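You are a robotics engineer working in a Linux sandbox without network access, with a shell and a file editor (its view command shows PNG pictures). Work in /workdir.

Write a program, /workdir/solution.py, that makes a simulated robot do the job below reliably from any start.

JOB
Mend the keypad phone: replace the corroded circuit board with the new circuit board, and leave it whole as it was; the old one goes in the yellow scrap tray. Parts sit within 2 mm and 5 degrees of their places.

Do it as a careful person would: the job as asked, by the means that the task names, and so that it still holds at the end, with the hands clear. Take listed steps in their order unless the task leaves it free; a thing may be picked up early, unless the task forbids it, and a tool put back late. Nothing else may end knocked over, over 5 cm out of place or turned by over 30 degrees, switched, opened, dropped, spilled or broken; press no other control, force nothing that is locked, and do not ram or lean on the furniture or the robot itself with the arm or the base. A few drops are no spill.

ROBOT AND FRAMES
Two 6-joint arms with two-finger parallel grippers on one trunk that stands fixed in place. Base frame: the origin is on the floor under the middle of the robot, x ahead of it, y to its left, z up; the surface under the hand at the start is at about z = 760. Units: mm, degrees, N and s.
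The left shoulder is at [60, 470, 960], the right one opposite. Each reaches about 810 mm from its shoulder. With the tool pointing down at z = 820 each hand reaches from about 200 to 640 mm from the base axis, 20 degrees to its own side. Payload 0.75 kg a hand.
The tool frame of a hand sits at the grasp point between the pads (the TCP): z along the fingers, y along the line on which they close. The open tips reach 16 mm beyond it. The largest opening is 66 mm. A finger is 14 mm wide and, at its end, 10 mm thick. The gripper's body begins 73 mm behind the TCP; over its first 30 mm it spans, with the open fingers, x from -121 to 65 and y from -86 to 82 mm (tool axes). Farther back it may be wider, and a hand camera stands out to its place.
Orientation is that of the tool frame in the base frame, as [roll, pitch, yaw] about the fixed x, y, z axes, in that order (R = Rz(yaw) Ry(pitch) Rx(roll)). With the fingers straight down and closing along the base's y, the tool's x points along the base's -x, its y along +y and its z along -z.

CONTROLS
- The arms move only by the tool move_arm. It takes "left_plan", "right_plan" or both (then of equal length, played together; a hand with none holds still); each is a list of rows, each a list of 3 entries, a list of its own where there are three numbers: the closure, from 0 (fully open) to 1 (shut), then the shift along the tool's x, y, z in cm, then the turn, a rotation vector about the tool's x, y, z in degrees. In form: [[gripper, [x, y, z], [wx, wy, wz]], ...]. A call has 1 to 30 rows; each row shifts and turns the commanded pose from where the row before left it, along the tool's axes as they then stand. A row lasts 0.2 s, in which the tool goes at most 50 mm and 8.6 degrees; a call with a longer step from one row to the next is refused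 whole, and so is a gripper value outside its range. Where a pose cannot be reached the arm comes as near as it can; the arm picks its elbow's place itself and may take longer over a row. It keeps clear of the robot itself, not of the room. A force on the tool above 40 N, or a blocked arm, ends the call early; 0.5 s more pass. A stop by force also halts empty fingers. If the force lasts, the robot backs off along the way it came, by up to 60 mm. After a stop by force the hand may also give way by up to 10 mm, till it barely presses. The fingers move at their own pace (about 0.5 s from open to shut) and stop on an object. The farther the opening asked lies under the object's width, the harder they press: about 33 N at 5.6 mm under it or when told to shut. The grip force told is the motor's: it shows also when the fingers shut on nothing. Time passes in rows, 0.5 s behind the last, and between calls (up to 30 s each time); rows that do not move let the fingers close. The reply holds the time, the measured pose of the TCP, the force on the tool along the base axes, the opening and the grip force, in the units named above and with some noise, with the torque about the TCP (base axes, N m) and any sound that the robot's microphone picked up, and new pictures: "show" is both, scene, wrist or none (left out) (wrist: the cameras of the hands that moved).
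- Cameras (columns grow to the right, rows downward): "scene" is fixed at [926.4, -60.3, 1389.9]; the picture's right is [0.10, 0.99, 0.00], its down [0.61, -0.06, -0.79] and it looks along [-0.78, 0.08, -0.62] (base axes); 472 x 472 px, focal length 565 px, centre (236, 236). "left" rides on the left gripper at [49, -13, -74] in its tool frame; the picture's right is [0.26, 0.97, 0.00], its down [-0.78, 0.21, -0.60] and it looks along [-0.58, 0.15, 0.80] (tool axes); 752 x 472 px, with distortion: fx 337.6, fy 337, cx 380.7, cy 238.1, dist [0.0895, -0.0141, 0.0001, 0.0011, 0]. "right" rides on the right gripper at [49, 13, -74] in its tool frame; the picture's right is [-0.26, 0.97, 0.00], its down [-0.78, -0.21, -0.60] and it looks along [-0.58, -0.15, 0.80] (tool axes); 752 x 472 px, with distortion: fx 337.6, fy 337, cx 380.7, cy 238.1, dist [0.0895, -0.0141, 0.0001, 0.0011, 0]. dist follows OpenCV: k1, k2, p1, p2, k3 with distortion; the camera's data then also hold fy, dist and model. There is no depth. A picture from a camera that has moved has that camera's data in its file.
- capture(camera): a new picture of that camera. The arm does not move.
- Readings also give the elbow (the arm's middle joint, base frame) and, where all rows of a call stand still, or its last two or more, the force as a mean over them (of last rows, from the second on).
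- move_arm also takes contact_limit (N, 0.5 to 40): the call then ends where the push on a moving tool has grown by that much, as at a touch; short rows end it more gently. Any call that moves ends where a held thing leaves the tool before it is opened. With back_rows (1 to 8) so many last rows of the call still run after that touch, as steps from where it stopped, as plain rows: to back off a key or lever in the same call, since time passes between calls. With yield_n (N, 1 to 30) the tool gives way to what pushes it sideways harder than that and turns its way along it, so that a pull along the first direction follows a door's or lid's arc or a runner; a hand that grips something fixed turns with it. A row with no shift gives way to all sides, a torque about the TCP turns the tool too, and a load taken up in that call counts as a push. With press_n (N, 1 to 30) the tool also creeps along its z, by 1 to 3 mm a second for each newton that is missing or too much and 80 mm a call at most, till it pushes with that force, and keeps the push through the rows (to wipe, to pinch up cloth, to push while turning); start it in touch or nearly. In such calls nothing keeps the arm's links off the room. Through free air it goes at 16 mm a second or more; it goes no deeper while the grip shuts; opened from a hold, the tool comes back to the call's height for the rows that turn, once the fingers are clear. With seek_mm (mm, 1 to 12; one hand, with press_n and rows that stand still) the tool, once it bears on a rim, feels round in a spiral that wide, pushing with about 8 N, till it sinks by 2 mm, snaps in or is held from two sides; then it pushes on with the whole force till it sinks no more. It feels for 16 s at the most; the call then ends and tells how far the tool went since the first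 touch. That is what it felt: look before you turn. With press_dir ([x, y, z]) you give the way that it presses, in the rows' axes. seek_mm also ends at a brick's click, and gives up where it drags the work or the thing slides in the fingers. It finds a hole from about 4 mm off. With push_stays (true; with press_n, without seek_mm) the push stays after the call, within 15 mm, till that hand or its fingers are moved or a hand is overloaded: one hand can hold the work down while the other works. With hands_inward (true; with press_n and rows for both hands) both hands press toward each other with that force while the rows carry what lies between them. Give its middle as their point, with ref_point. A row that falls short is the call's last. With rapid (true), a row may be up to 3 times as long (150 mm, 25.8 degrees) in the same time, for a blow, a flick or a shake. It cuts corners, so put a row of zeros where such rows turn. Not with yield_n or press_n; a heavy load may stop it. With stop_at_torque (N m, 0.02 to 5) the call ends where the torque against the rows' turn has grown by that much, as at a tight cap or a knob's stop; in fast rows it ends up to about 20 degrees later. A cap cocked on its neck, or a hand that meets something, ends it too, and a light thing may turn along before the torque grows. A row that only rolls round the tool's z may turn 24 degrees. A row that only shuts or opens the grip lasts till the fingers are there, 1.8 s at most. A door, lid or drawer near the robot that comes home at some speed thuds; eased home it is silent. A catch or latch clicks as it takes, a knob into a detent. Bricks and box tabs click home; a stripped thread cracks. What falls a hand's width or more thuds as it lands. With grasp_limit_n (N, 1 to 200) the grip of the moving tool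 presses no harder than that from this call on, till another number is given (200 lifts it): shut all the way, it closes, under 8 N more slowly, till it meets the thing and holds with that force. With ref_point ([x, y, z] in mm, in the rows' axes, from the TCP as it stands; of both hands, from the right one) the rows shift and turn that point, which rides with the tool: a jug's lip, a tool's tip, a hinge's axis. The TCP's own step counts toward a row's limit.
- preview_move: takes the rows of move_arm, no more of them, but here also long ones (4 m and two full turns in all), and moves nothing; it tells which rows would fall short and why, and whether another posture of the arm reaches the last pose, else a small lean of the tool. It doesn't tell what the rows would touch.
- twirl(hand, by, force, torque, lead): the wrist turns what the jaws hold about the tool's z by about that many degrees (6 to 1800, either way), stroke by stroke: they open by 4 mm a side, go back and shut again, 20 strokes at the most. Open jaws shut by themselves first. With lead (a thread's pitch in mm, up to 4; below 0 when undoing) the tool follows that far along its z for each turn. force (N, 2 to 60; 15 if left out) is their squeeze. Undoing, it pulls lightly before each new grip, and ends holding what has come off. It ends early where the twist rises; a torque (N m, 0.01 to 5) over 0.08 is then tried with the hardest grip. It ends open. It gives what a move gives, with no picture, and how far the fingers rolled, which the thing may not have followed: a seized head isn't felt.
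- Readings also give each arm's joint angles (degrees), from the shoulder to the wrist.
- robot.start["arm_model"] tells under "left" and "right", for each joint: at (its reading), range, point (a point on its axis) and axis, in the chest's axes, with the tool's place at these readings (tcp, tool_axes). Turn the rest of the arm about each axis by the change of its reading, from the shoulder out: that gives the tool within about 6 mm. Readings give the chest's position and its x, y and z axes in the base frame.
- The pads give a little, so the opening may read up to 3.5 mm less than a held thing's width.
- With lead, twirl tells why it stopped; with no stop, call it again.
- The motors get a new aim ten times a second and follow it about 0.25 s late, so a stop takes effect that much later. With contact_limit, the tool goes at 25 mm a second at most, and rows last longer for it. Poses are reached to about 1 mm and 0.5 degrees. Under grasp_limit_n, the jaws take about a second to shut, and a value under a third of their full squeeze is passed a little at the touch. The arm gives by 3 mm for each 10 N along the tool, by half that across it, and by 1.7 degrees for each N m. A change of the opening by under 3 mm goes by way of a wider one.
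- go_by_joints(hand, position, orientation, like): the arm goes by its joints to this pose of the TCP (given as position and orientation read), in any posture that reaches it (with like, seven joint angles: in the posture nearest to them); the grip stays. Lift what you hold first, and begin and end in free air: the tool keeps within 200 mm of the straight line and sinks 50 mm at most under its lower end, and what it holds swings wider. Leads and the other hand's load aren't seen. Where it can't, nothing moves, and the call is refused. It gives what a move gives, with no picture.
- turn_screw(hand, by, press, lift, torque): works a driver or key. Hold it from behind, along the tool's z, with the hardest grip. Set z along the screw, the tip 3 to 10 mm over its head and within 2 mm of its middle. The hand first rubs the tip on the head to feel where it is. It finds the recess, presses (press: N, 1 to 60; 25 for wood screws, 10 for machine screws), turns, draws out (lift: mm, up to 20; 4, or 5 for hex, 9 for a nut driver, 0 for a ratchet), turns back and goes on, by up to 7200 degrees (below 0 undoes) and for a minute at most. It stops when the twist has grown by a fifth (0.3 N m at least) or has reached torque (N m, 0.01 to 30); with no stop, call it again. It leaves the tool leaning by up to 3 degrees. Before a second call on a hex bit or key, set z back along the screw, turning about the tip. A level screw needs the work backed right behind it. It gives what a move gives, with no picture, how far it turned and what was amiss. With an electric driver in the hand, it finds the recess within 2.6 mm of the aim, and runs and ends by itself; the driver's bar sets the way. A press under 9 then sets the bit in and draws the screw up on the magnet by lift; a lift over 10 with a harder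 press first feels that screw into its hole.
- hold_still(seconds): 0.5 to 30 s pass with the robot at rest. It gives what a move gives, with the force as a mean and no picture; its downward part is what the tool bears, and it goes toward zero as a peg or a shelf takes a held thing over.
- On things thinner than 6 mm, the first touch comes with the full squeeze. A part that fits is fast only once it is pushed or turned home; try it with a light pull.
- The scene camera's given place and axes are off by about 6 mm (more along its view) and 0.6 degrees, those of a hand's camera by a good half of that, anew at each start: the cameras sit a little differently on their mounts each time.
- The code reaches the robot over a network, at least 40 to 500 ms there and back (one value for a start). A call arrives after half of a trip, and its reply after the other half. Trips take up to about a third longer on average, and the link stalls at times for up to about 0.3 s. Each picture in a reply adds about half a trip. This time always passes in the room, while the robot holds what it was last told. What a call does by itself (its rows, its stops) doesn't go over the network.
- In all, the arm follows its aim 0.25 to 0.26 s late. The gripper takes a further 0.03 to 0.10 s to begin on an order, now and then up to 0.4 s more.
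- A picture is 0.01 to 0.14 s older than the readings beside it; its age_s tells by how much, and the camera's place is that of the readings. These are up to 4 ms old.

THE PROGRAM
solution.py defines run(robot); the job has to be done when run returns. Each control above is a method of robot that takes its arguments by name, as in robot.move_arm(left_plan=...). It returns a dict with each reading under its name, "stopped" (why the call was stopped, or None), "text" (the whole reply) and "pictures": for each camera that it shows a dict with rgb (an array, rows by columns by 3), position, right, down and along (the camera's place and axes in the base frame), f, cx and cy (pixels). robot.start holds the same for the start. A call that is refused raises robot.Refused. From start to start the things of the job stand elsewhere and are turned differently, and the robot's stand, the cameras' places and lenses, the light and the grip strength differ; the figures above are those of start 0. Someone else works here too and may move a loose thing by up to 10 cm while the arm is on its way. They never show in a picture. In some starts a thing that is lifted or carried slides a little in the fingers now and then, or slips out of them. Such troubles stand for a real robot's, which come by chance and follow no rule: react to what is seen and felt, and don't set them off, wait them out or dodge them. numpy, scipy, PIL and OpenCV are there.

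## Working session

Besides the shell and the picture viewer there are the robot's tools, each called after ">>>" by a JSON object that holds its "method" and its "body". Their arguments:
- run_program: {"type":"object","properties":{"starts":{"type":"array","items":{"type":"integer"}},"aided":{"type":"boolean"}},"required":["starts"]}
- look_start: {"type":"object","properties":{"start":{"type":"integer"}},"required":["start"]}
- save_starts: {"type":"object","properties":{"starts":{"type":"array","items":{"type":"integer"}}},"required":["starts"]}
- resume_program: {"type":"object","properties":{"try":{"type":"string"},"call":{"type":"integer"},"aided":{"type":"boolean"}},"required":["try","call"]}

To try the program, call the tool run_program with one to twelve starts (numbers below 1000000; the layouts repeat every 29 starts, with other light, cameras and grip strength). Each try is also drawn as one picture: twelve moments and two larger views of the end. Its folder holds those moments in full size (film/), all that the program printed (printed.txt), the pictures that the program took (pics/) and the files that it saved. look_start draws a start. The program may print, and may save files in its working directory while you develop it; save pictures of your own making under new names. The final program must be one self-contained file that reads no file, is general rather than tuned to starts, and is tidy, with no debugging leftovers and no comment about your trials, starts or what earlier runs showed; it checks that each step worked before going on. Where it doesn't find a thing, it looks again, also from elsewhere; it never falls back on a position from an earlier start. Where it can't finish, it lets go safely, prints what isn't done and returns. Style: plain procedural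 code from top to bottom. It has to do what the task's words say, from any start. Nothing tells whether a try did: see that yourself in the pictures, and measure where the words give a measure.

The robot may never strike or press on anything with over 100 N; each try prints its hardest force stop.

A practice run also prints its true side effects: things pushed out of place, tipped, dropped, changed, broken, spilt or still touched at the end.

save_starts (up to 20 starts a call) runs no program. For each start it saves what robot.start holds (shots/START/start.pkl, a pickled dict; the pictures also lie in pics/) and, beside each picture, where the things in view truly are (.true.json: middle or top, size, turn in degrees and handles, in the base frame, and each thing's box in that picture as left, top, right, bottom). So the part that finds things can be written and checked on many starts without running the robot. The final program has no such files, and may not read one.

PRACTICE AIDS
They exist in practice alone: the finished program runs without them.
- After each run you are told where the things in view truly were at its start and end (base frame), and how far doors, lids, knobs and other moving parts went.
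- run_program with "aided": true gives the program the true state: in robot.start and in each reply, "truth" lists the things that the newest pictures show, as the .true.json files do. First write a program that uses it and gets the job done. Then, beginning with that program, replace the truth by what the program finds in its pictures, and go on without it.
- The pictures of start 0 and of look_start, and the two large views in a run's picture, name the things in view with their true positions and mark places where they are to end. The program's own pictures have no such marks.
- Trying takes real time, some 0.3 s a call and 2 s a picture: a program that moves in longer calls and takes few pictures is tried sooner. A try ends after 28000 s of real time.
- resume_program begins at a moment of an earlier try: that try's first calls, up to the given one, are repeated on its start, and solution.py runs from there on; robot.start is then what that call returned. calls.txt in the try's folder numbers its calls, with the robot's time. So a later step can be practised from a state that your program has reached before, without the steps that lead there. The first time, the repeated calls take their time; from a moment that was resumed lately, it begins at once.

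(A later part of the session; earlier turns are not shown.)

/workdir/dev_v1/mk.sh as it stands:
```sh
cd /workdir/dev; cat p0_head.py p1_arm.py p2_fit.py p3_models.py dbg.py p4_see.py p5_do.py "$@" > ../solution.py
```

View /workdir/tmp/a.png

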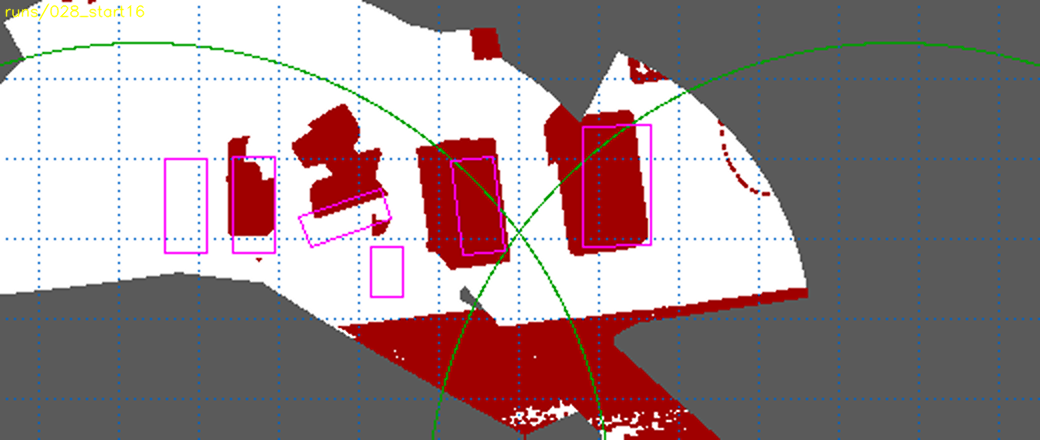

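```bash
cd /workdir; cat dev/mk.sh; wc -l dev/*.py solution.py; cat dev/p0_head.py dev/p1_arm.py
```

```text
cd /workdir/dev; cat p0_head.py p1_arm.py p2_fit.py p3_models.py dbg.py p4_see.py p5_do.py > ../solution.py
    33 dev/base.py
    25 dev/dbg.py
    28 dev/e1.py
    25 dev/e10.py
    26 dev/e11.py
    17 dev/e12.py
    31 dev/e13.py
    22 dev/e2.py
    22 dev/e3.py
    19 dev/e4.py
    46 dev/e5.py
    19 dev/e6.py
    44 dev/e7.py
    26 dev/e8.py
    36 dev/e9.py
    44 dev/geo.py
    18 dev/kin.py
    38 dev/models.py
    14 dev/mont.py
    37 dev/off.py
    68 dev/p0_head.py
   172 dev/p1_arm.py
   230 dev/p2_fit.py
    48 dev/p3_models.py
   249 dev/p4_see.py
   400 dev/p5_do.py
   160 dev/vis0.py
    56 dev/x1.py
    37 dev/x2.py
  1192 solution.py
  3182 total
from itertools import product

import cv2
import numpy as np
from numpy.linalg import inv, norm
from scipy.ndimage import gaussian_filter1d, maximum_filter, maximum_filter1d
from scipy.spatial import ConvexHull

TABLE = 760.0
TIP = 17.9
OPEN = 66.0


class Trouble(Exception):
    """A step did not work."""


# ---------------------------------------------------------------- poses (4 x 4, mm and degrees)

def pose(x=0.0, y=0.0, z=0.0, rx=0.0, ry=0.0, rz=0.0):
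    m = np.eye(4)
    m[:3, :3] = cv2.Rodrigues(np.radians([rx, ry, rz]))[0]
    m[:3, 3] = x, y, z
    return m


def unpose(m):
    r = m[:3, :3]
    axis = np.array([r[2, 1] - r[1, 2], r[0, 2] - r[2, 0], r[1, 0] - r[0, 1]]) / 2
    cos = (np.trace(r) - 1) / 2
    if cos < -0.9:
        return np.r_[m[:3, 3], np.degrees(cv2.Rodrigues(np.ascontiguousarray(r))[0].ravel())]
    return np.r_[m[:3, 3], axis * np.degrees(np.arctan2(norm(axis), cos)) / max(norm(axis), 1e-12)]


def apply(m, points):
    return np.asarray(points, float) @ m[:3, :3].T + m[:3, 3]


def heading(m):
    return np.degrees(np.arctan2(m[1, 0], m[0, 0]))


def slope(m):
    return np.degrees(np.arccos(np.clip(m[2, 2], -1, 1)))


def wrap(angle):
    return (angle + 180) % 360 - 180


def shifted(m, x=0.0, y=0.0, z=0.0):
    return pose(x, y, z) @ m


def level(m, z):
    return pose(m[0, 3], m[1, 3], z, rz=heading(m))


def apart(a, b):
    return norm(a[:2, 3] - b[:2, 3])


def between(a, b, share):
    return a @ pose(*(unpose(inv(a) @ b) * share))


DOWN = pose(ry=180)


# ---------------------------------------------------------------- arms

JOINTS = [0, 1, 3, 4, 5, 6]
MOUNT = {'left': pose(48.55, -12.86, -73.33, -31.16, -24.01, 72.44),
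         'right': pose(48.55, 12.86, -73.33, -25.66, -33.36, 100.8)}
SAG = np.array([0, -0.75, 0.1, 0, -0.15, 0])
FRICTION = np.array([0.12, 1.2, 0.33, 0.15, 0.28, 0.15])
FINE_LEAD = np.array([0.1, 0.7, 0.3, 0.0, 0.1, 0.5])


def make_arm(robot, hand):
    start, model = robot.start, robot.start['arm_model'][hand]
    chest = pose(*start['chest position'])
    chest[:3, :3] = np.array(start['chest axes']).T
    tool = pose(*model['tcp'])
    tool[:3, :3] = model['tool_axes']
    u, _, vt = np.linalg.svd(tool[:3, :3].T)
    tool[:3, :3] = u @ vt
    axes = np.array(model['axis'])[JOINTS] @ chest[:3, :3].T
    q = np.array(start[hand + '_joint angles'])[JOINTS]
    return dict(robot=robot, hand=hand, side=1 if hand == 'left' else -1, reading=start,
                axes=axes / norm(axes, axis=1)[:, None], points=apply(chest, np.array(model['point'])[JOINTS]),
                at=np.array(model['at'])[JOINTS], range=np.array(model['range'])[JOINTS], tool=chest @ tool,
                q=q, aim=q.copy(), offset=np.zeros(6), grip=0.0, mount=MOUNT[hand], holds=None, held=None, heard='')


def forward(arm, q):
    """The tool's pose at these joint angles, and its change per degree of each joint."""
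    m, axes, points = np.eye(4), [], []
    for axis, point, angle in zip(arm['axes'], arm['points'], q - arm['at']):
        axes.append(m[:3, :3] @ axis)
        points.append(apply(m, point))
        turn = pose(0, 0, 0, *(axis * angle))
        turn[:3, 3] = point - turn[:3, :3] @ point
        m = m @ turn
    m = m @ arm['tool']
    return m, np.c_[np.radians(np.cross(axes, m[:3, 3] - np.array(points))), axes].T


def inverse(arm, goal, q=None, least_bend=12.0):
    """Joint angles for a pose, or None if it is out of reach."""
    q = np.array([50.0, 30, 80, 0, 70, 0]) if q is None else q.copy()
    for _ in range(60):
        m, jac = forward(arm, q)
        error = np.r_[goal[:3, 3] - m[:3, 3], m[:3, :3] @ unpose(inv(m) @ goal)[3:]]
        if norm(error) < 0.005:
            q[5] = wrap(q[5])
            inside = (q > arm['range'][:, 0] + 3).all() and (q < arm['range'][:, 1] - 3).all()
            return q if inside and q[2] > least_bend else None
        step = np.linalg.solve(jac.T @ jac + 1e-4 * np.eye(6), jac.T @ error)
        q += step * min(1, 15 / np.abs(step[:5]).max())
        q[2] = max(q[2], 3)
    return None


def tool(arm):
    """Best estimate of where the tool truly is."""
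    return forward(arm, arm['q'] + arm['offset'])[0]


def opening(arm):
    return arm['reading'][arm['hand'] + '_opening']


def force(arm):
    reading, hand = arm['reading'], arm['hand']
    return np.array(reading.get(hand + '_mean force', reading[hand + '_ft_force']))


def take_reading(arm, reading):
    arm['reading'] = reading
    arm['heard'] += reading.get('heard', '')
    arm['q'] = np.array(reading[arm['hand'] + '_joint angles'])[JOINTS]
    return reading


def send(arm, aims, show=False, **options):
    """Send joint aims as rows of tool steps."""
    rows, last = [], forward(arm, arm['aim'])[0]
    for aim in aims:
        goal = forward(arm, aim)[0]
        step = unpose(inv(last) @ goal)
        count = int(max(norm(step[:3]) / 48, norm(step[3:]) / 8.3)) + 1
        for k in range(count):
            step = unpose(inv(last) @ goal) / (count - k)
            rows.append([arm['grip'], (step[:3] / 10).tolist(), step[3:].tolist()])
            last = last @ pose(*step)
    arm['aim'] = aims[-1].copy()
    for k in range(0, len(rows), 30):
        picture = 'wrist' if show and k + 30 >= len(rows) else 'none'
        plan = {arm['hand'] + '_plan': rows[k:k + 30]}
        reading = take_reading(arm, arm['robot'].move_arm(show=picture, **plan, **options))
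        if reading['stopped']:
            arm['aim'] = arm['q'] + SAG
            break
    return reading


def dead_band(arm, q):
    """Half the play that friction gives each joint; the shoulder's grows with the reach."""
    reach = norm(forward(arm, q)[0][:2, 3] - arm['points'][0, :2])
    return FRICTION * [1, 0.25 + reach / 690, 1, 1, 1, 1]


def move(arm, *goals, pace=30.0, show=False, free=True, **options):
    """Go through the goals in straight lines, leading each joint by its dead band; then centre the aims."""
    last, path = tool(arm), [arm['q'] + arm['offset']]
    for goal in goals:
        begin, end = path[-1], inverse(arm, goal)
        if end is None:
            raise Trouble('the %s hand cannot reach %s' % (arm['hand'], goal[:3, 3].round()))
        turn = max(norm(unpose(inv(last) @ goal)[3:]), abs(end[5] - begin[5] - end[0] + begin[0]))
        count = int(max(norm(goal[:3, 3] - last[:3, 3]) / pace, turn / min(7.0, pace / 3))) + 1
        leans = [pose(rz=-heading(m)) @ m for m in (last, goal)]
        for share in np.arange(1, count + 1) / count:
            q = begin + share * (end - begin)
            via = pose(rz=heading(forward(arm, q)[0])) @ between(*leans, share)
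            via[:3, 3] = last[:3, 3] + share * (goal[:3, 3] - last[:3, 3])
            straight = inverse(arm, via, q)
            path.append(q if straight is None else straight)
        last = goal
    path = np.array(path) - arm['offset']
    sweep = np.ptp(path, axis=0) * norm(forward(arm, path[-1])[1], axis=0)
    lead = FINE_LEAD + (1 - FINE_LEAD) * ((sweep - 1.5) / 2.5).clip(0, 1)
    way, aims = np.zeros(6), []
    for k in range(1, len(path)):
        ahead = path[min(k + 2, len(path) - 1)] - path[k - 1]
        way = np.where(np.abs(ahead) > 0.06, np.sign(ahead), way)
        aims.append(path[k] + SAG + lead * way * dead_band(arm, path[k]))
    reading = send(arm, aims + aims[-1:] * 2 + [path[-1] + SAG], show, **options)
    if reading['stopped'] and 'contact_limit' not in options:
        raise Trouble('the %s hand was stopped: %s' % (arm['hand'], reading['stopped']))
    if free and not reading['stopped']:
        far = norm(tool(arm)[:3, 3] - last[:3, 3]) > 3.5
        arm['aim'] -= (path[-1] - arm['q']) * (0.7 if far else 0.3)
    return reading


def set_grip(arm, gap, show=False):
    arm['grip'] = float(np.clip(1 - gap / OPEN, 0, 1))
    return send(arm, [arm['aim']] * 3, show)


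def reach(arm, goal):
    """Distance from the shoulder to the wrist."""
    return norm(apply(goal, [0, 0, -200]) - arm['points'][1])


def can_work(arm, goal):
    if not 250 < reach(arm, goal) < 590 or reach(arm, shifted(goal, z=45)) > 592:
        return False
    q = inverse(arm, goal, least_bend=28)
    return q is not None and abs(q[5]) < 155


def pulled_in(arm, goal):
    """The pose, moved level toward the shoulder as far as the arm needs it."""
    inward = (arm['points'][1, :2] - goal[:2, 3]) / norm(arm['points'][1, :2] - goal[:2, 3])
    for _ in range(150):
        if reach(arm, goal) < 592:
            break
        goal = shifted(goal, *(4 * inward))
    return goal


def travel(arm, goal, height, **options):
    """Go up to a height over the table, across, and down to the goal."""
    here = tool(arm)
    ends = [pulled_in(arm, shifted(m, z=TABLE + height - m[2, 3])) for m in (here, goal) if m[2, 3] < TABLE + height - 3]
    return move(arm, *ends, goal, **options)
```

```bash
cd /workdir; cat dev/p2_fit.py dev/p3_models.py dev/dbg.py
```

```text
# ---------------------------------------------------------------- fitting solids to a picture's edges

COLOURS = dict(table=(138, 88, 80), plate=(190, 190, 190), plate_side=(125, 120, 118), blue=(95, 118, 168),
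               blue_side=(65, 78, 114), dark=(62, 60, 58), grey=(88, 87, 84), black=(25, 25, 28), green=(75, 155, 95),
               white=(238, 238, 234), steel=(185, 185, 188), sky=(120, 175, 235), yellow=(225, 185, 50),
               red=(242, 125, 112), mould=(175, 192, 155), hidden=(0, 0, 0))
PAINT = {name: k for k, name in enumerate(COLOURS)}
RGB = np.array(list(COLOURS.values()), float)
CHANNELS = np.array([[0.58, 0.58, 0.58], [1.6, -1.6, 0], [-0.9, -0.9, 1.8]])


def rect(x0, x1, y0, y1, radius=0.0):
    corners = [(x1 - radius, y0 + radius), (x1 - radius, y1 - radius), (x0 + radius, y1 - radius), (x0 + radius, y0 + radius)]
    if not radius:
        return np.array(corners, float)
    arcs = np.radians(90 * np.arange(-1, 3)[:, None] + np.linspace(0, 90, 5))
    return np.vstack([np.c_[x + radius * np.cos(a), y + radius * np.sin(a)] for (x, y), a in zip(corners, arcs)])


def disc(x, y, radius):
    angles = np.arange(10) * np.pi / 5
    return np.c_[x + radius * np.cos(angles), y + radius * np.sin(angles)]


def edge(a, b, spacing=2.5):
    """Points along a line, each with the line's direction."""
    count = max(1, round(norm(b - a) / spacing))
    return np.c_[a + np.outer((np.arange(count) + 0.5) / count, b - a), np.tile((b - a) / norm(b - a), (count, 1))]


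def prism(outline, z0, z1, top, side=None, edges=True):
    """A convex solid: its planes, their paints and points on its edges."""
    ends = np.roll(outline, -1, 0)
    normals = (ends - outline)[:, ::-1] * [1, -1] / norm(ends - outline, axis=1)[:, None]
    walls = np.c_[normals, np.zeros(len(outline)), (normals * outline).sum(1)]
    levels = [z1, z0] if z1 - z0 > 0.5 else [z1]
    points = np.vstack([edge(np.r_[a, z], np.r_[b, z]) for a, b in zip(outline, ends) for z in levels])
    return dict(planes=np.vstack([[0, 0, 1, z1], [0, 0, -1, -z0], walls]), edges=points if edges else points[:0],
                paints=np.array([PAINT[top]] + [PAINT[side or top]] * (len(outline) + 1)))


def fingers(gap, paint='hidden'):
    solids = []
    for side in (-1, 1):
        flip, out = np.array([1, side, 1]), np.array([0, gap / 2, 0])
        tip = (np.array([[8, 0, 16.6], [8, 0.8, 16.6], [-2.15, 0.8, 16.6], [-2.15, 0, 16.6]]) + out) * flip
        root = (np.array([[17.4, 4.2, -29.7], [17.4, 21.2, -29.7], [-18.1, 21.2, -29.7], [-18.1, 4.2, -29.7]]) + out) * flip
        planes = np.unique(ConvexHull(np.vstack([tip, tip + 1.8 * (root - tip)])).equations.round(6), axis=0) * [1, 1, 1, -1]
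        points = np.vstack([edge(tip[0], tip[3], 1.0), edge(tip[1], tip[1] + 0.8 * (root[1] - tip[1]), 1.4),
                            edge(tip[3], tip[3] + 1.2 * (root[3] - tip[3]), 1.4)])
        solids.append(dict(planes=planes, paints=np.full(len(planes), PAINT[paint]), edges=points))
    return solids


def project(pic, points):
    x, y = points[..., 0] / points[..., 2], points[..., 1] / points[..., 2]
    k1, k2, p1, p2, k3 = pic.get('dist', np.zeros(5))
    r2 = x * x + y * y
    radial = 1 + r2 * (k1 + r2 * (k2 + r2 * k3))
    u = pic['f'] * (x * radial + 2 * p1 * x * y + p2 * (r2 + 2 * x * x)) + pic['cx'] - 0.5
    v = pic.get('fy', pic['f']) * (y * radial + p1 * (r2 + 2 * y * y) + 2 * p2 * x * y) + pic['cy'] - 0.5
    return np.stack([u, v], -1)


def rays(pic, pixels):
    lens = np.array([[pic['f'], 0, pic['cx'] - 0.5], [0, pic.get('fy', pic['f']), pic['cy'] - 0.5], [0, 0, 1]])
    flat = cv2.undistortPoints(np.asarray(pixels, float).reshape(-1, 1, 2), lens, np.array(pic.get('dist', np.zeros(5)), float))
    return np.c_[flat.reshape(-1, 2), np.ones(len(flat))]


def cast(bodies, directions):
    """Depth and paint of the first solid that each camera ray meets."""
    depth, paint = np.full(len(directions), 1e9), np.zeros(len(directions), int)
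    for solids, seen in bodies:
        origin, local = inv(seen)[:3, 3], directions @ seen[:3, :3]
        for solid in solids:
            normals = solid['planes'][:, :3]
            rate = local @ normals.T
            rate[np.abs(rate) < 1e-9] = 1e-9
            reach = (solid['planes'][:, 3] - normals @ origin) / rate
            entry = np.where(rate < 0, reach, -1e9)
            near = entry.max(1)
            hit = (near < np.where(rate > 0, reach, 1e9).min(1)) & (near > 0) & (near < depth)
            depth[hit], paint[hit] = near[hit], solid['paints'][entry[hit].argmax(1)]
    return depth, paint


def visible_edges(pic, solids, seen, front, behind):
    """Edge points that show a change of colour: index, place, pixel, normal and that change."""
    edges = np.vstack([solid['edges'] for solid in solids])
    points = apply(seen, edges[:, :3])
    index = np.flatnonzero((points[:, 2] > 15) & (norm(points[:, :2], axis=1) < 1.5 * points[:, 2]))
    pixels = project(pic, points[index])
    inside = ((pixels > 4) & (pixels < np.array(pic['rgb'].shape[1::-1]) - 5)).all(1)
    index, pixels = index[inside], pixels[inside]
    if len(index) == 0:
        return index, edges[index, :3], pixels, pixels, edges[index, :3]
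    along = project(pic, points[index] + 0.1 * edges[index, 3:] @ seen[:3, :3].T) - pixels
    normals = along[:, ::-1] * [-1, 1] / (norm(along, axis=1)[:, None] + 1e-12)
    probes = np.vstack([pixels + gap * normals for gap in (-2.2, -0.3, 0.3, 2.2)])
    directions = rays(pic, probes)
    depth, paint = cast([(solids, seen), *front], directions)
    paint[depth > 1e8] = cast(behind, directions[depth > 1e8])[1]
    depth, paint = depth.reshape(4, -1), paint.reshape(4, -1)
    change, step = (RGB[paint[3]] - RGB[paint[0]]) @ CHANNELS.T, (RGB[paint[2]] - RGB[paint[1]]) @ CHANNELS.T
    part = (step * change).sum(1) / ((change ** 2).sum(1) + 1e-9)
    keep = (np.abs(depth[1:3].min(0) - points[index, 2]) < 1.5) & (paint != PAINT['hidden']).all(0) & (np.abs(part - 1) < 0.35)
    return index[keep], edges[index[keep], :3], pixels[keep], normals[keep], change[keep]


def edge_strength(pic, pixels, normals, change, reach):
    """How strongly the picture changes in the expected way, in half pixels along each normal."""
    steps = np.arange(-reach - 3, reach + 3.01, 0.5)
    image, profile = pic['rgb'].astype(np.float32), 0
    for aside in (-1.5, 0, 1.5):
        at = (pixels[:, None] + steps[:, None] * normals[:, None] + aside * (normals[:, ::-1] * [1, -1])[:, None]).astype(np.float32)
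        profile = profile + cv2.remap(image, at[..., 0], at[..., 1], cv2.INTER_LINEAR, borderMode=cv2.BORDER_REPLICATE) / 3
    gradient = 2 * gaussian_filter1d(profile @ CHANNELS.T, 1.6, axis=1, order=1)[:, 6:-6]
    strength = (gradient * (change / norm(change, axis=1)[:, None])[:, None]).sum(2).clip(0)
    return steps[6:-6], strength * (strength / (norm(gradient, axis=2) + 1e-6)) ** 2


def nearest_peaks(steps, strength, centre, width):
    peak = (strength >= maximum_filter1d(strength, 3, axis=1)) & (strength > 2.0)
    peak[:, [0, -1]] = False
    score = peak * np.sqrt(strength) * np.exp(-0.5 * ((steps - centre[:, None]) / width) ** 2)
    k = score.argmax(1).clip(1, len(steps) - 2)
    a, b, c = (strength[np.arange(len(k)), k + d] for d in (-1, 0, 1))
    return steps[k] + (0.25 * (a - c) / np.minimum(a - 2 * b + c, -1e-6)).clip(-0.5, 0.5), score.max(1) > 1e-3


def fit(pic, solids, guess, spread, front=(), behind=(), pivot=np.eye(4), reaches=(24, 8, 4, 3)):
    """Fit a body's pose in the camera's frame; spread is the doubt of the guess along and about the pivot's axes."""
    random, seen, prior = np.random.default_rng(0), guess, np.array(spread, float) ** -2
    for reach in reaches:
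        index, points, pixels, normals, change = visible_edges(pic, solids, seen, front, behind)
        if len(points) < 12:
            return dict(seen=guess, score=0.0)
        steps, strength = edge_strength(pic, pixels, normals, change, reach)
        nudged = [project(pic, apply(seen @ pivot @ pose(*d) @ inv(pivot), points)) for d in 0.01 * np.eye(6)]
        jac = 100 * ((np.array(nudged) - pixels) * normals).sum(2).T
        moved, step = unpose(inv(guess @ pivot) @ seen @ pivot), np.zeros(6)
        if reach > 5:
            ridges = strength.clip(0, 12) / 12 * (strength >= maximum_filter1d(strength, 5, axis=1))
            cloud = inv(np.diag(prior) + jac.T @ jac / len(jac) / (reach / 2) ** 2)
            for blur in np.geomspace(reach / 5, 1, 5):
                reward = np.pad((5 * blur * gaussian_filter1d(ridges, 2 * blur, axis=1)).clip(0, 1), ((0, 0), (1, 1)))
                tries = random.multivariate_normal(step, cloud, 1200)
                cells = np.rint(2 * (tries @ jac.T + reach) + 1).astype(int).clip(0, len(steps) + 1)
                score = reward[np.arange(len(jac)), cells].mean(1) - 0.005 * (tries + moved) ** 2 @ prior
                best = tries[np.argsort(-score)[:30]]
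                step, cloud = best.mean(0), 1.5 * np.cov(best.T) + 0.05 * cloud
        for width in (2.0, 1.5, 1.0, 1.0):
            found, ok = nearest_peaks(steps, strength, jac @ step, width)
            weight = ok * (1 - ((found - jac @ step) / (2 * width)) ** 2).clip(0) ** 2 / 4
            information = (jac.T * weight) @ jac + np.diag(prior)
            step = np.linalg.solve(information, (jac.T * weight) @ found - prior * moved)
        seen = seen @ pivot @ pose(*step) @ inv(pivot)
    good = ok & (np.abs(found - jac @ step) < 1.2)
    return dict(seen=seen,
                share=good.mean(),  #DBG
                dbg=dict(idx=index, P=points, uv=pixels + normals * found[:, None], nrm=normals, good=good, ok=ok, e=found - jac @ step),  #DBG
                score=good.sum() / (len(good) + 10))


def likeness(pic, thing, seen, front, behind):
    """How well the colours on and round a thing agree with the picture, and how much of it the picture shows."""
    length, width, height = thing['size']
    xs, ys = np.linspace(-1, 1, 30) * (length / 2 + 10), np.linspace(-1, 1, 18) * (width / 2 + 10)
    points = apply(seen, np.stack(np.meshgrid(xs, ys, [height]), -1).reshape(-1, 3))
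    points = points[(points[:, 2] > 15) & (norm(points[:, :2], axis=1) < 1.5 * points[:, 2])]
    pixels, directions = project(pic, points).round().astype(int), points / points[:, 2:]
    depth, paint = cast([(thing['solids'], seen), *front], directions)
    paint[depth > 1e8] = cast(behind, directions[depth > 1e8])[1]
    shown = ((pixels >= 0) & (pixels < pic['rgb'].shape[1::-1])).all(1) & (paint != PAINT['hidden'])
    if shown.sum() < 20:
        return 0.0, 0.0
    expected, found = RGB[paint[shown]] @ CHANNELS.T, pic['rgb'][pixels[shown, 1], pixels[shown, 0]] @ CHANNELS.T
    expected, found = expected - expected.mean(0), found - found.mean(0)
    return (expected * found).sum() / (norm(expected) * norm(found) + 1), shown.sum() / (len(xs) * len(ys))


def unfold(pic, camera, xs, ys, z, blind=()):
    """The picture laid out on a level plane (rows along x), and which cells it truly shows."""
    grid = np.stack(np.meshgrid(xs, ys, [z], indexing='ij'), -1)[:, :, 0]
    points = apply(inv(camera), grid)
    known = norm(points[..., :2], axis=2) < 1.4 * points[..., 2]
    points[~known] = 0, 0, 1
    pixels = project(pic, points).astype(np.float32)
    known &= ((pixels > 1) & (pixels < np.array(pic['rgb'].shape[1::-1]) - 2)).all(2)
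    known[known] = cast(blind, points[known] / points[known, 2:])[0] > 1e8
    image = cv2.remap(cv2.blur(pic['rgb'], (3, 3)), pixels[..., 0], pixels[..., 1], cv2.INTER_LINEAR)
    return image.astype(np.float32), cv2.erode(known.astype(np.uint8), np.ones((5, 5))) > 0


def likely_places(pic, camera, thing, foot, blind, near=None, cell=2.5, count=4):
    """Places on a level plane where the picture is most like the thing seen from above."""
    length, width, height = thing['size']
    xs, ys = (np.arange(-int(side / 2 / cell + 4), int(side / 2 / cell + 4) + 1) * cell for side in (length, width))
    grid = np.stack(np.meshgrid(xs / 1e4, ys / 1e4, [1.0], indexing='ij'), -1).reshape(-1, 3)
    paints = cast([(thing['solids'], pose(z=1e4, rx=180))], grid * [1, -1, 1])[1].reshape(len(xs), len(ys))
    pattern = cv2.GaussianBlur((RGB[paints] @ CHANNELS.T).astype(np.float32), (0, 0), 0.7)
    xs, ys = np.arange(120, 740, cell), np.arange(-650, 650, cell)
    image, known = unfold(pic, camera, xs, ys, foot + height, blind)
    if known.sum() < 500:
        return []
    left, top, columns, rows = cv2.boundingRect(known.astype(np.uint8))
    down, across = slice(max(top - 12, 0), top + rows + 12), slice(max(left - 12, 0), left + columns + 12)
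    xs, ys, image, known = xs[down], ys[across], image[down, across], known[down, across]
    image[~known] = np.median(image[known], 0)
    image = (image @ CHANNELS.T).astype(np.float32)
    best, angle = np.zeros(known.shape), np.zeros(known.shape)
    size = int(norm(pattern.shape[:2])) // 2 * 2 + 1
    for yaw in range(0, 180, 10):
        turn = cv2.getRotationMatrix2D((pattern.shape[1] // 2, pattern.shape[0] // 2), yaw, 1)
        turn[:, 2] += size // 2 - np.array(pattern.shape[1::-1]) // 2
        kernel = cv2.warpAffine(pattern - pattern.mean((0, 1)), turn, (size, size))
        area = cv2.warpAffine(np.ones(pattern.shape[:2], np.float32), turn, (size, size))
        spread = cv2.filter2D((image ** 2).sum(2), -1, area) - (cv2.filter2D(image, -1, area) ** 2).sum(2) / area.sum()
        for half in (0, 180):
            match = sum(cv2.filter2D(image[..., k], -1, np.rot90(kernel[..., k], half // 90).copy()) for k in range(3))
            score = match / norm(kernel) / np.sqrt(spread.clip(0) + 0.1 * norm(kernel) ** 2)
            angle[score > best], best = yaw + half, np.maximum(score, best)
    if near is not None:
        best *= np.hypot(xs[:, None] - near[0, 3], ys - near[1, 3]) < 160
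    rows, columns = np.nonzero((best == maximum_filter(best, 13)) & (best > 0.35))
    order = np.argsort(-best[rows, columns])[:count]
    return [pose(xs[i], ys[j], foot, rz=angle[i, j]) for i, j in zip(rows[order], columns[order])]


# ---------------------------------------------------------------- the things (x along them, z up from their foot)

def board(paint, shield):
    outline = np.array([[54.1, -13], [54.1, 21.15], [-54.1, 21.15], [-54.1, -21.15], [45.9, -21.15]])
    solids = [prism(outline, 0, 1.5, paint), prism(disc(42.9, 0, 4), 1.5, 4, 'dark'),
              prism(rect(-27.65, -3.75, -20, 20), 1.5, 4.55, shield, paint), prism(rect(2.3, 32.15, -20, 20), 1.5, 4.55, shield, paint)]
    return dict(size=(108, 42, 5), seat=pose(0, 0, 26), grips=(-20, -12, 12, 20, 28), tips=-1.0, gap=48, solids=solids)


THINGS = {
    'holder': dict(size=(118, 52, 26), solids=[
        prism(rect(-74.7, 74.7, -47.6, 47.6), 0, 10.7, 'plate', 'plate_side'),
        prism(rect(-58.75, 58.75, -25.7, 25.7, 7), 20.2, 25.05, 'blue', 'blue_side'),
        prism(rect(-49.8, 4.8, -19.2, 19.2), 25.05, 25.1, 'white'), prism(rect(9.7, 47.6, -18.2, 18.2), 25.05, 25.1, 'white'),
        *[prism(rect(x - 5.35, x + 5.35, -16.7, 16.7), 10.7, 22.2, 'dark') for x in (-64.45, 64.45)],
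        *[prism(disc(x, y, 2.8), 22.2, 22.5, 'steel') for x in (-64.9, 64.9) for y in (-10, 10)]]),
    'tray': dict(size=(150, 85, 22), solids=[prism(rect(-75, 75, -42.7, 42.7, 8.4), 9, 22, 'yellow')]),
    'rest': dict(size=(120, 64, 5), solids=[prism(rect(-60, 60, -32, 32), 0, 4, 'sky'), prism(rect(-45, 45, -13, 13), 4, 11, 'sky')]),
    'cover': dict(size=(119, 53, 8), seat=pose(0, 0, 34), grips=(-18, 0, 18), tips=2.4, gap=64,
                  presses=((0, 8.1), (-32, 8.1), (30, 8.1)), solids=[
        prism(rect(-59.5, 59.5, -26.4, 26.4, 7.3), 0, 8.1, 'blue', 'blue_side'), prism(rect(37.7, 47.3, -5, 5), 8.1, 8.15, 'black')]),
    'battery': dict(size=(62, 40, 7.5), seat=pose(-16.6, 0, 34), grips=(0,), tips=2.2, gap=50, solids=[
        prism(rect(-30.8, 30.8, -19.8, 19.8), 0, 7.45, 'white'), prism(rect(21.9, 29.6, -19, 19), 7.45, 7.5, 'red')]),
    'frame': dict(size=(118, 52, 8), seat=pose(0, 0, 26), grips=(-18, 0, 18), tips=2.6, gap=63,
                  presses=((-2, 8.1), (-30, 8.1), (38, 11.5)), solids=[
        prism(rect(-59.2, 59.2, -25.65, 25.65, 7), 0, 8.15, 'grey'), prism(rect(24, 54, -23, 23), 8.15, 11.5, 'grey'),
        prism(rect(-37.4, -3.4, -15, 15), 8.15, 8.2, 'white'), prism(rect(2.35, 6.5, -18, 18), 8.15, 8.2, 'red')]),
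    'old board': board('mould', 'mould'),
    'new board': board('green', 'white')}


def phone(parts):
    """The holder and the parts that are seated in it, as one thing."""
    solids, (length, width, height) = list(THINGS['holder']['solids']), THINGS['holder']['size']
    for name in parts:
        shift = THINGS[name]['seat'][:3, 3]
        height = max(height, shift[2] + THINGS[name]['size'][2])
        for solid in THINGS[name]['solids']:
            planes = solid['planes'] + np.outer(solid['planes'][:, :3] @ shift, [0, 0, 0, 1])
            solids.append(dict(solid, planes=planes, edges=solid['edges'] + np.r_[shift, 0, 0, 0]))
    return dict(size=(length, width, height), solids=solids)


def corners(name, place):
    length, width, _ = THINGS[name]['size']
    return apply(place, np.c_[rect(-length / 2, length / 2, -width / 2, width / 2), np.zeros(4)])


import pickle, time
np.set_printoptions(precision=1, suppress=True, linewidth=200)
LOG, FITS, LINES, T0 = [], [], [], [0]
def say(*a):
    LINES.append(' '.join(str(x) for x in a))
def note(world, arm, tag, ref=None, part=None, extra='', **more):
    t, r = tool(arm), arm['reading']
    u = unpose((inv(ref) if ref is not None else np.eye(4)) @ (t @ inv(DOWN) if part is None else part))
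    say('%3d %4.0f %s %-6s' % (len(LOG), r['time'], arm['hand'][0], tag), u.round(1) + 0, 'F', force(arm).round(0) + 0, 'o', opening(arm), (r['stopped'] or '')[:18], world.pop('last', ''), extra)
    LOG.append(dict(tag=tag, hand=arm['hand'], reading=r, tool=t, mount=arm['mount'].copy(), offset=arm['offset'].copy(), aim=arm['aim'].copy(), held=arm['held'], holds=arm['holds'],
                    fits=list(FITS), places=dict(world['places']), seated=list(world['seated']), **more))
    FITS.clear()
_take_reading = take_reading
def take_reading(arm, reading):
    for l in reading['text'].split('\n'):
        if 'heard' in l.lower(): say('   ', l, '%.0f' % reading['time'])
    return _take_reading(arm, reading)
_print = print
def print(*a):
    say('!!!', *a); _print(*a)
def dump():
    pickle.dump(LOG, open('log.pkl', 'wb'))
    open('trace.txt', 'w').write('\n'.join(LINES) + '\n')
```

```bash
cd /workdir; cat dev/p4_see.py
```

```text
# ---------------------------------------------------------------- seeing

GRID_X, GRID_Y = np.arange(150, 700, 2.5), np.arange(-650, 650, 2.5)
UNSEEN, FREE, TAKEN = 0, 1, 2


def seat_of(world, name):
    return world['places']['holder'] @ THINGS[name]['seat']


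def place_of(world, name):
    if name in world['seated'] and 'holder' in world['places']:
        return seat_of(world, name)
    return world['places'].get(name)


def hand_view(arm):
    """The hand camera's newest picture, its pose, and the things that ride in front of it."""
    riders = {'fingers': (fingers(opening(arm)), inv(arm['mount']))}
    if arm['holds']:
        riders[arm['holds']] = THINGS[arm['holds']]['solids'], inv(arm['mount']) @ arm['held']
    return arm['reading']['pictures'][arm['hand']], tool(arm) @ arm['mount'], riders


def scene_view(world):
    pic = world['robot'].capture(camera='scene')['pictures']['scene']
    u, _, vt = np.linalg.svd(np.c_[pic['right'], pic['down'], pic['along']])
    eye = pose(*pic['position'])
    eye[:3, :3] = u @ vt
    return pic, eye, {}


def calibrate(arm):
    """Measure how the camera sits on the hand, from the outlines of the fingers."""
    nominal, found = MOUNT[arm['hand']], []
    for gap in (44, 54, OPEN):
        pic = set_grip(arm, gap, show=True)['pictures'][arm['hand']]
        fits = [fit(pic, fingers(opening(arm), 'dark'), inv(nominal @ pose(z=depth)), (2.5, 2.5, 4, 0.3, 0.3, 0.3),
                    pivot=nominal, reaches=(30, 10, 4, 3)) for depth in (-8, 0, 8)]
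        found.append(unpose(inv(max(fits, key=lambda f: f['score'])['seen'] @ nominal)))
    arm['mount'] = nominal @ pose(*np.median(found, 0))
    say('mount', arm['hand'], np.median(found, 0), np.ptp(found, axis=0)[:3])  #DBG


def surroundings(world, name, view):
    """A thing's model, the bodies that may hide it and those that may lie behind it."""
    _, eye, riders = view
    front, behind = [body for other, body in riders.items() if other != name], []
    for other in THINGS:
        if other != name and place_of(world, other) is not None and not (name == 'holder' and other in world['seated']):
            covers = 'seat' in THINGS[other] and 'seat' not in THINGS[name]
            (front if covers else behind).append((THINGS[other]['solids'], inv(eye) @ place_of(world, other)))
    return phone(world['seated']) if name == 'holder' else THINGS[name], front, behind


def fit_near(world, name, view, place, wide):
    """Fit a thing near a place: its pose, how well edges and colours agree, and a merit for comparing places."""
    pic, eye, _ = view
    thing, front, behind = surroundings(world, name, view)
    seen = inv(eye) @ place
    far = np.clip(12 * pic['f'] / norm(seen[:3, 3]), 8, 40).round()
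    lean = 8 if 'seat' in thing else 4
    spread, reaches = ((7, 7, 9, lean, lean, 6), (far, max(far // 3, 6), 4, 3)) if wide else ((2, 2, 2, 1, 1, 1), (10, 4, 3))
    found = fit(pic, thing['solids'], seen, spread, front, behind, reaches=reaches)
    alike, shown = likeness(pic, thing, found['seen'], front, behind)
    place = eye @ found['seen']
    merit = (found['score'] + 0.3 * alike - 0.005 * slope(place) - 0.5 * max(0.6 - shown, 0)
             - 0.01 * max(TABLE - 10 - place[2, 3], 0))
    return dict(found, place=place, alike=alike, merit=merit)


def spot(world, name, view, guess, afresh=False):
    """The pose in which a picture shows a thing near a guess, or None; afresh, it may also lie end for end."""
    fits = [] if afresh else [fit_near(world, name, view, guess, False)]
    if afresh or fits[0]['score'] < 0.82:
        fits.append(fit_near(world, name, view, guess, True))
    if afresh:
        turned = fit_near(world, name, view, guess @ pose(rz=180), True)
        fits = [turned] if turned['score'] > fits[0]['score'] + 0.02 else fits
        fits.append(fit_near(world, name, view, fits[0]['place'], True))
    best = max(fits, key=lambda f: f['score'])
    world['last'] = world.get('last', '') + ' %s %.2f/%.2f' % (name[:3], best['score'], best['alike'])  #DBG
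    FITS.append((name, best))  #DBG
    return best['place'] if best['score'] > 0.58 and best['alike'] > 0.3 else None


def search(world, name, view, near=None):
    """The most likely pose of a thing anywhere in a picture, with its merit."""
    pic, eye, _ = view
    thing, front, _ = surroundings(world, name, view)
    others = [place for other, place in world['places'].items() if other != name]
    best = dict(merit=0.0, place=None)
    for foot in (2, 28) if 'seat' in thing else (0,):
        for guess in likely_places(pic, eye, thing, TABLE + foot, front, near):
            for turn in (0, 180):
                found = fit_near(world, name, view, guess @ pose(rz=turn), True)
                found['merit'] -= 0.15 * any(apart(found['place'], other) < 35 for other in others)
                best = max(best, found, key=lambda f: f['merit'])
    world['last'] = world.get('last', '') + ' %s m%.2f %.2f/%.2f' % (name[:3], best['merit'], best.get('score', 0), best.get('alike', 0))  #DBG
    FITS.append((name, best))  #DBG
    return best


def sight_holder(world, arm, afresh=False):
    """Correct the arm's readings by what its camera sees of the holder."""
    holder, view = world['places']['holder'], hand_view(arm)
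    found = spot(world, 'holder', view, holder, afresh)
    if found is None and afresh:
        best = search(world, 'holder', view)
        found = best['place'] if best['merit'] > 0.85 else None
    if found is None:
        raise Trouble('the holder is not seen')
    if arm['offset'].any() and apart(found, holder) > 25:
        world['places']['holder'] = level(found, TABLE)
        raise Trouble('the holder has moved')
    if abs(heading(inv(holder) @ found)) > 90:
        holder = world['places']['holder'] = holder @ pose(rz=180)
    q = inverse(arm, holder @ inv(found) @ tool(arm), arm['q'] + arm['offset'], least_bend=3)
    if q is None or np.abs(q - arm['q']).max() > 20:
        raise Trouble('the view of the holder does not agree with the arm')
    arm['offset'] = q - arm['q']


def watch(world, arm, name, afresh=False):
    """Measure a loose thing anew in the hand camera's picture; give how far it is from where it was thought."""
    guess = world['places'][name]
    found = spot(world, name, hand_view(arm), guess, afresh)
    if found is None:
        world['lost'].setdefault(name, world['places'].pop(name))
        raise Trouble('the %s is not where it was' % name)
    world['places'][name] = found
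    world['lost'].pop(name, None)
    return norm(found[:3, 3] - guess[:3, 3])


def is_holding(arm):
    return arm['holds'] is not None and -5 < opening(arm) - THINGS[arm['holds']]['size'][1] < 4


def watch_held(world, arm):
    """Check that the part is still between the fingers, and measure how it sits there."""
    name = arm['holds']
    found = spot(world, name, hand_view(arm), tool(arm) @ arm['held']) if is_holding(arm) else None
    if found is None:
        raise Trouble('the %s has slipped' % name)
    arm['held'] = inv(tool(arm)) @ found


def observe(world, arm, name, afresh=False):
    """Update all that matters for handling a part; give how far the part is from where it was thought."""
    places = world['places']
    if name in world['seated']:
        sight_holder(world, arm, afresh)
        return 0.0
    change = watch(world, arm, name, afresh)
    if afresh and name == 'new board' and 'rest' not in places:
        best = search(world, 'rest', hand_view(arm), near=places[name])
        if best['merit'] > 0.8:
            places['rest'] = best['place']
    for other in ('rest', 'tray') if afresh else ():
        if other in places and apart(places[other], places[name]) < 110:
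            found = spot(world, other, hand_view(arm), places[other], True)
            if found is not None:
                places[other] = found
                watch(world, arm, name)
    return change


def map_ground(world, view):
    """Mark where a picture shows bare table and where something else."""
    pic, eye, riders = view
    image, known = unfold(pic, eye, GRID_X, GRID_Y, TABLE, riders.values())
    tint = image @ CHANNELS[1:].T / (image.sum(2, keepdims=True) + 30)
    usual = np.median(tint[known & (GRID_X[:, None] > 300)], 0)
    along, across = tint @ usual / (usual @ usual), tint @ (usual[::-1] * [1, -1]) / (usual @ usual)
    bare = (along > 0.22) & (np.abs(across) < 0.05 + 0.13 * along)
    bare = cv2.morphologyEx(bare.astype(np.uint8), cv2.MORPH_CLOSE, np.ones((2, 2))) > 0
    known &= np.hypot(GRID_X[:, None] - eye[0, 3], GRID_Y - eye[1, 3]) < 1.3 * (eye[2, 3] - TABLE)
    world['ground'][known] = np.where(bare, FREE, TAKEN)[known]


def rest_arm(arm):
    travel(arm, pose(290, 330 * arm['side'], TABLE + 260) @ DOWN, 150)


def view_from_above(arm, point, height):
    way = point - arm['points'][1, :2]
    arm['grip'] = 0.0
    goal = pose(*point, TABLE + height, rz=np.degrees(np.arctan2(way[1], way[0]))) @ pose(-15 - 0.17 * height) @ DOWN
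    travel(arm, pulled_in(arm, goal), 110, show=True)
    return hand_view(arm)


def use(world, arm):
    """Clear the way for an arm, and let it take its bearings from the holder the first time."""
    if world['busy'] is not arm and world['busy'] is not None:
        rest_arm(world['busy'])
    world['busy'] = arm
    if 'holder' in world['places'] and not arm['offset'].any():
        for height in (170, 110):
            view_from_above(arm, world['places']['holder'][:2, 3], height)
            sight_holder(world, arm, afresh=True)
            note(world, arm, 'adjust', extra=arm['offset'])  #DBG


def arm_for(world, point):
    """The arm at work if the point is within its reach, else the nearer one."""
    arm = world['busy']
    if arm is None or norm(point - arm['points'][1, :2]) > 615:
        arm = world['arms']['left' if point[1] > 0 else 'right']
    use(world, arm)
    return arm


def survey(world, arm, point):
    use(world, arm)
    view = view_from_above(arm, point, 240)
    map_ground(world, view)
    note(world, arm, 'survey', ground=world['ground'].copy())  #DBG
    return view


def find(world, name):
    """Look for a thing round its last place, with the scene camera and all over the table; ask less of it with each view."""
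    last = world['lost'].get(name)
    points = [None]
    if last is not None:
        x, y = last[:2, 3]
        points = [(x, y), None, (x - 90, y), (x + 70, y), (x, y + 110), (x, y - 110)]
    near = [last] * len(points)
    points += [(x, y) for y in (170, 340, 0, -170, -340) for x in (350, 490)]
    best = dict(merit=0.0)
    for count, point in enumerate(points):
        if point is None:
            view = scene_view(world)
        else:
            point = np.array([np.clip(point[0], 280, 600), point[1]], float)
            view = survey(world, arm_for(world, point), point)
        found = search(world, name, view, near[count] if count < len(near) else None)
        say('find', name, point, world.pop('last'), None if found['place'] is None else unpose(found['place']))  #DBG
        if found['merit'] > best['merit']:
            upright = point is None or 'seat' not in THINGS[name]
            best = dict(found, place=level(found['place'], TABLE) if upright else found['place'])
        if best['merit'] > max(1.0 - 0.04 * count, 0.8):
            world['places'][name] = best['place']
            return
    raise Trouble('the %s is not found' % name)
```

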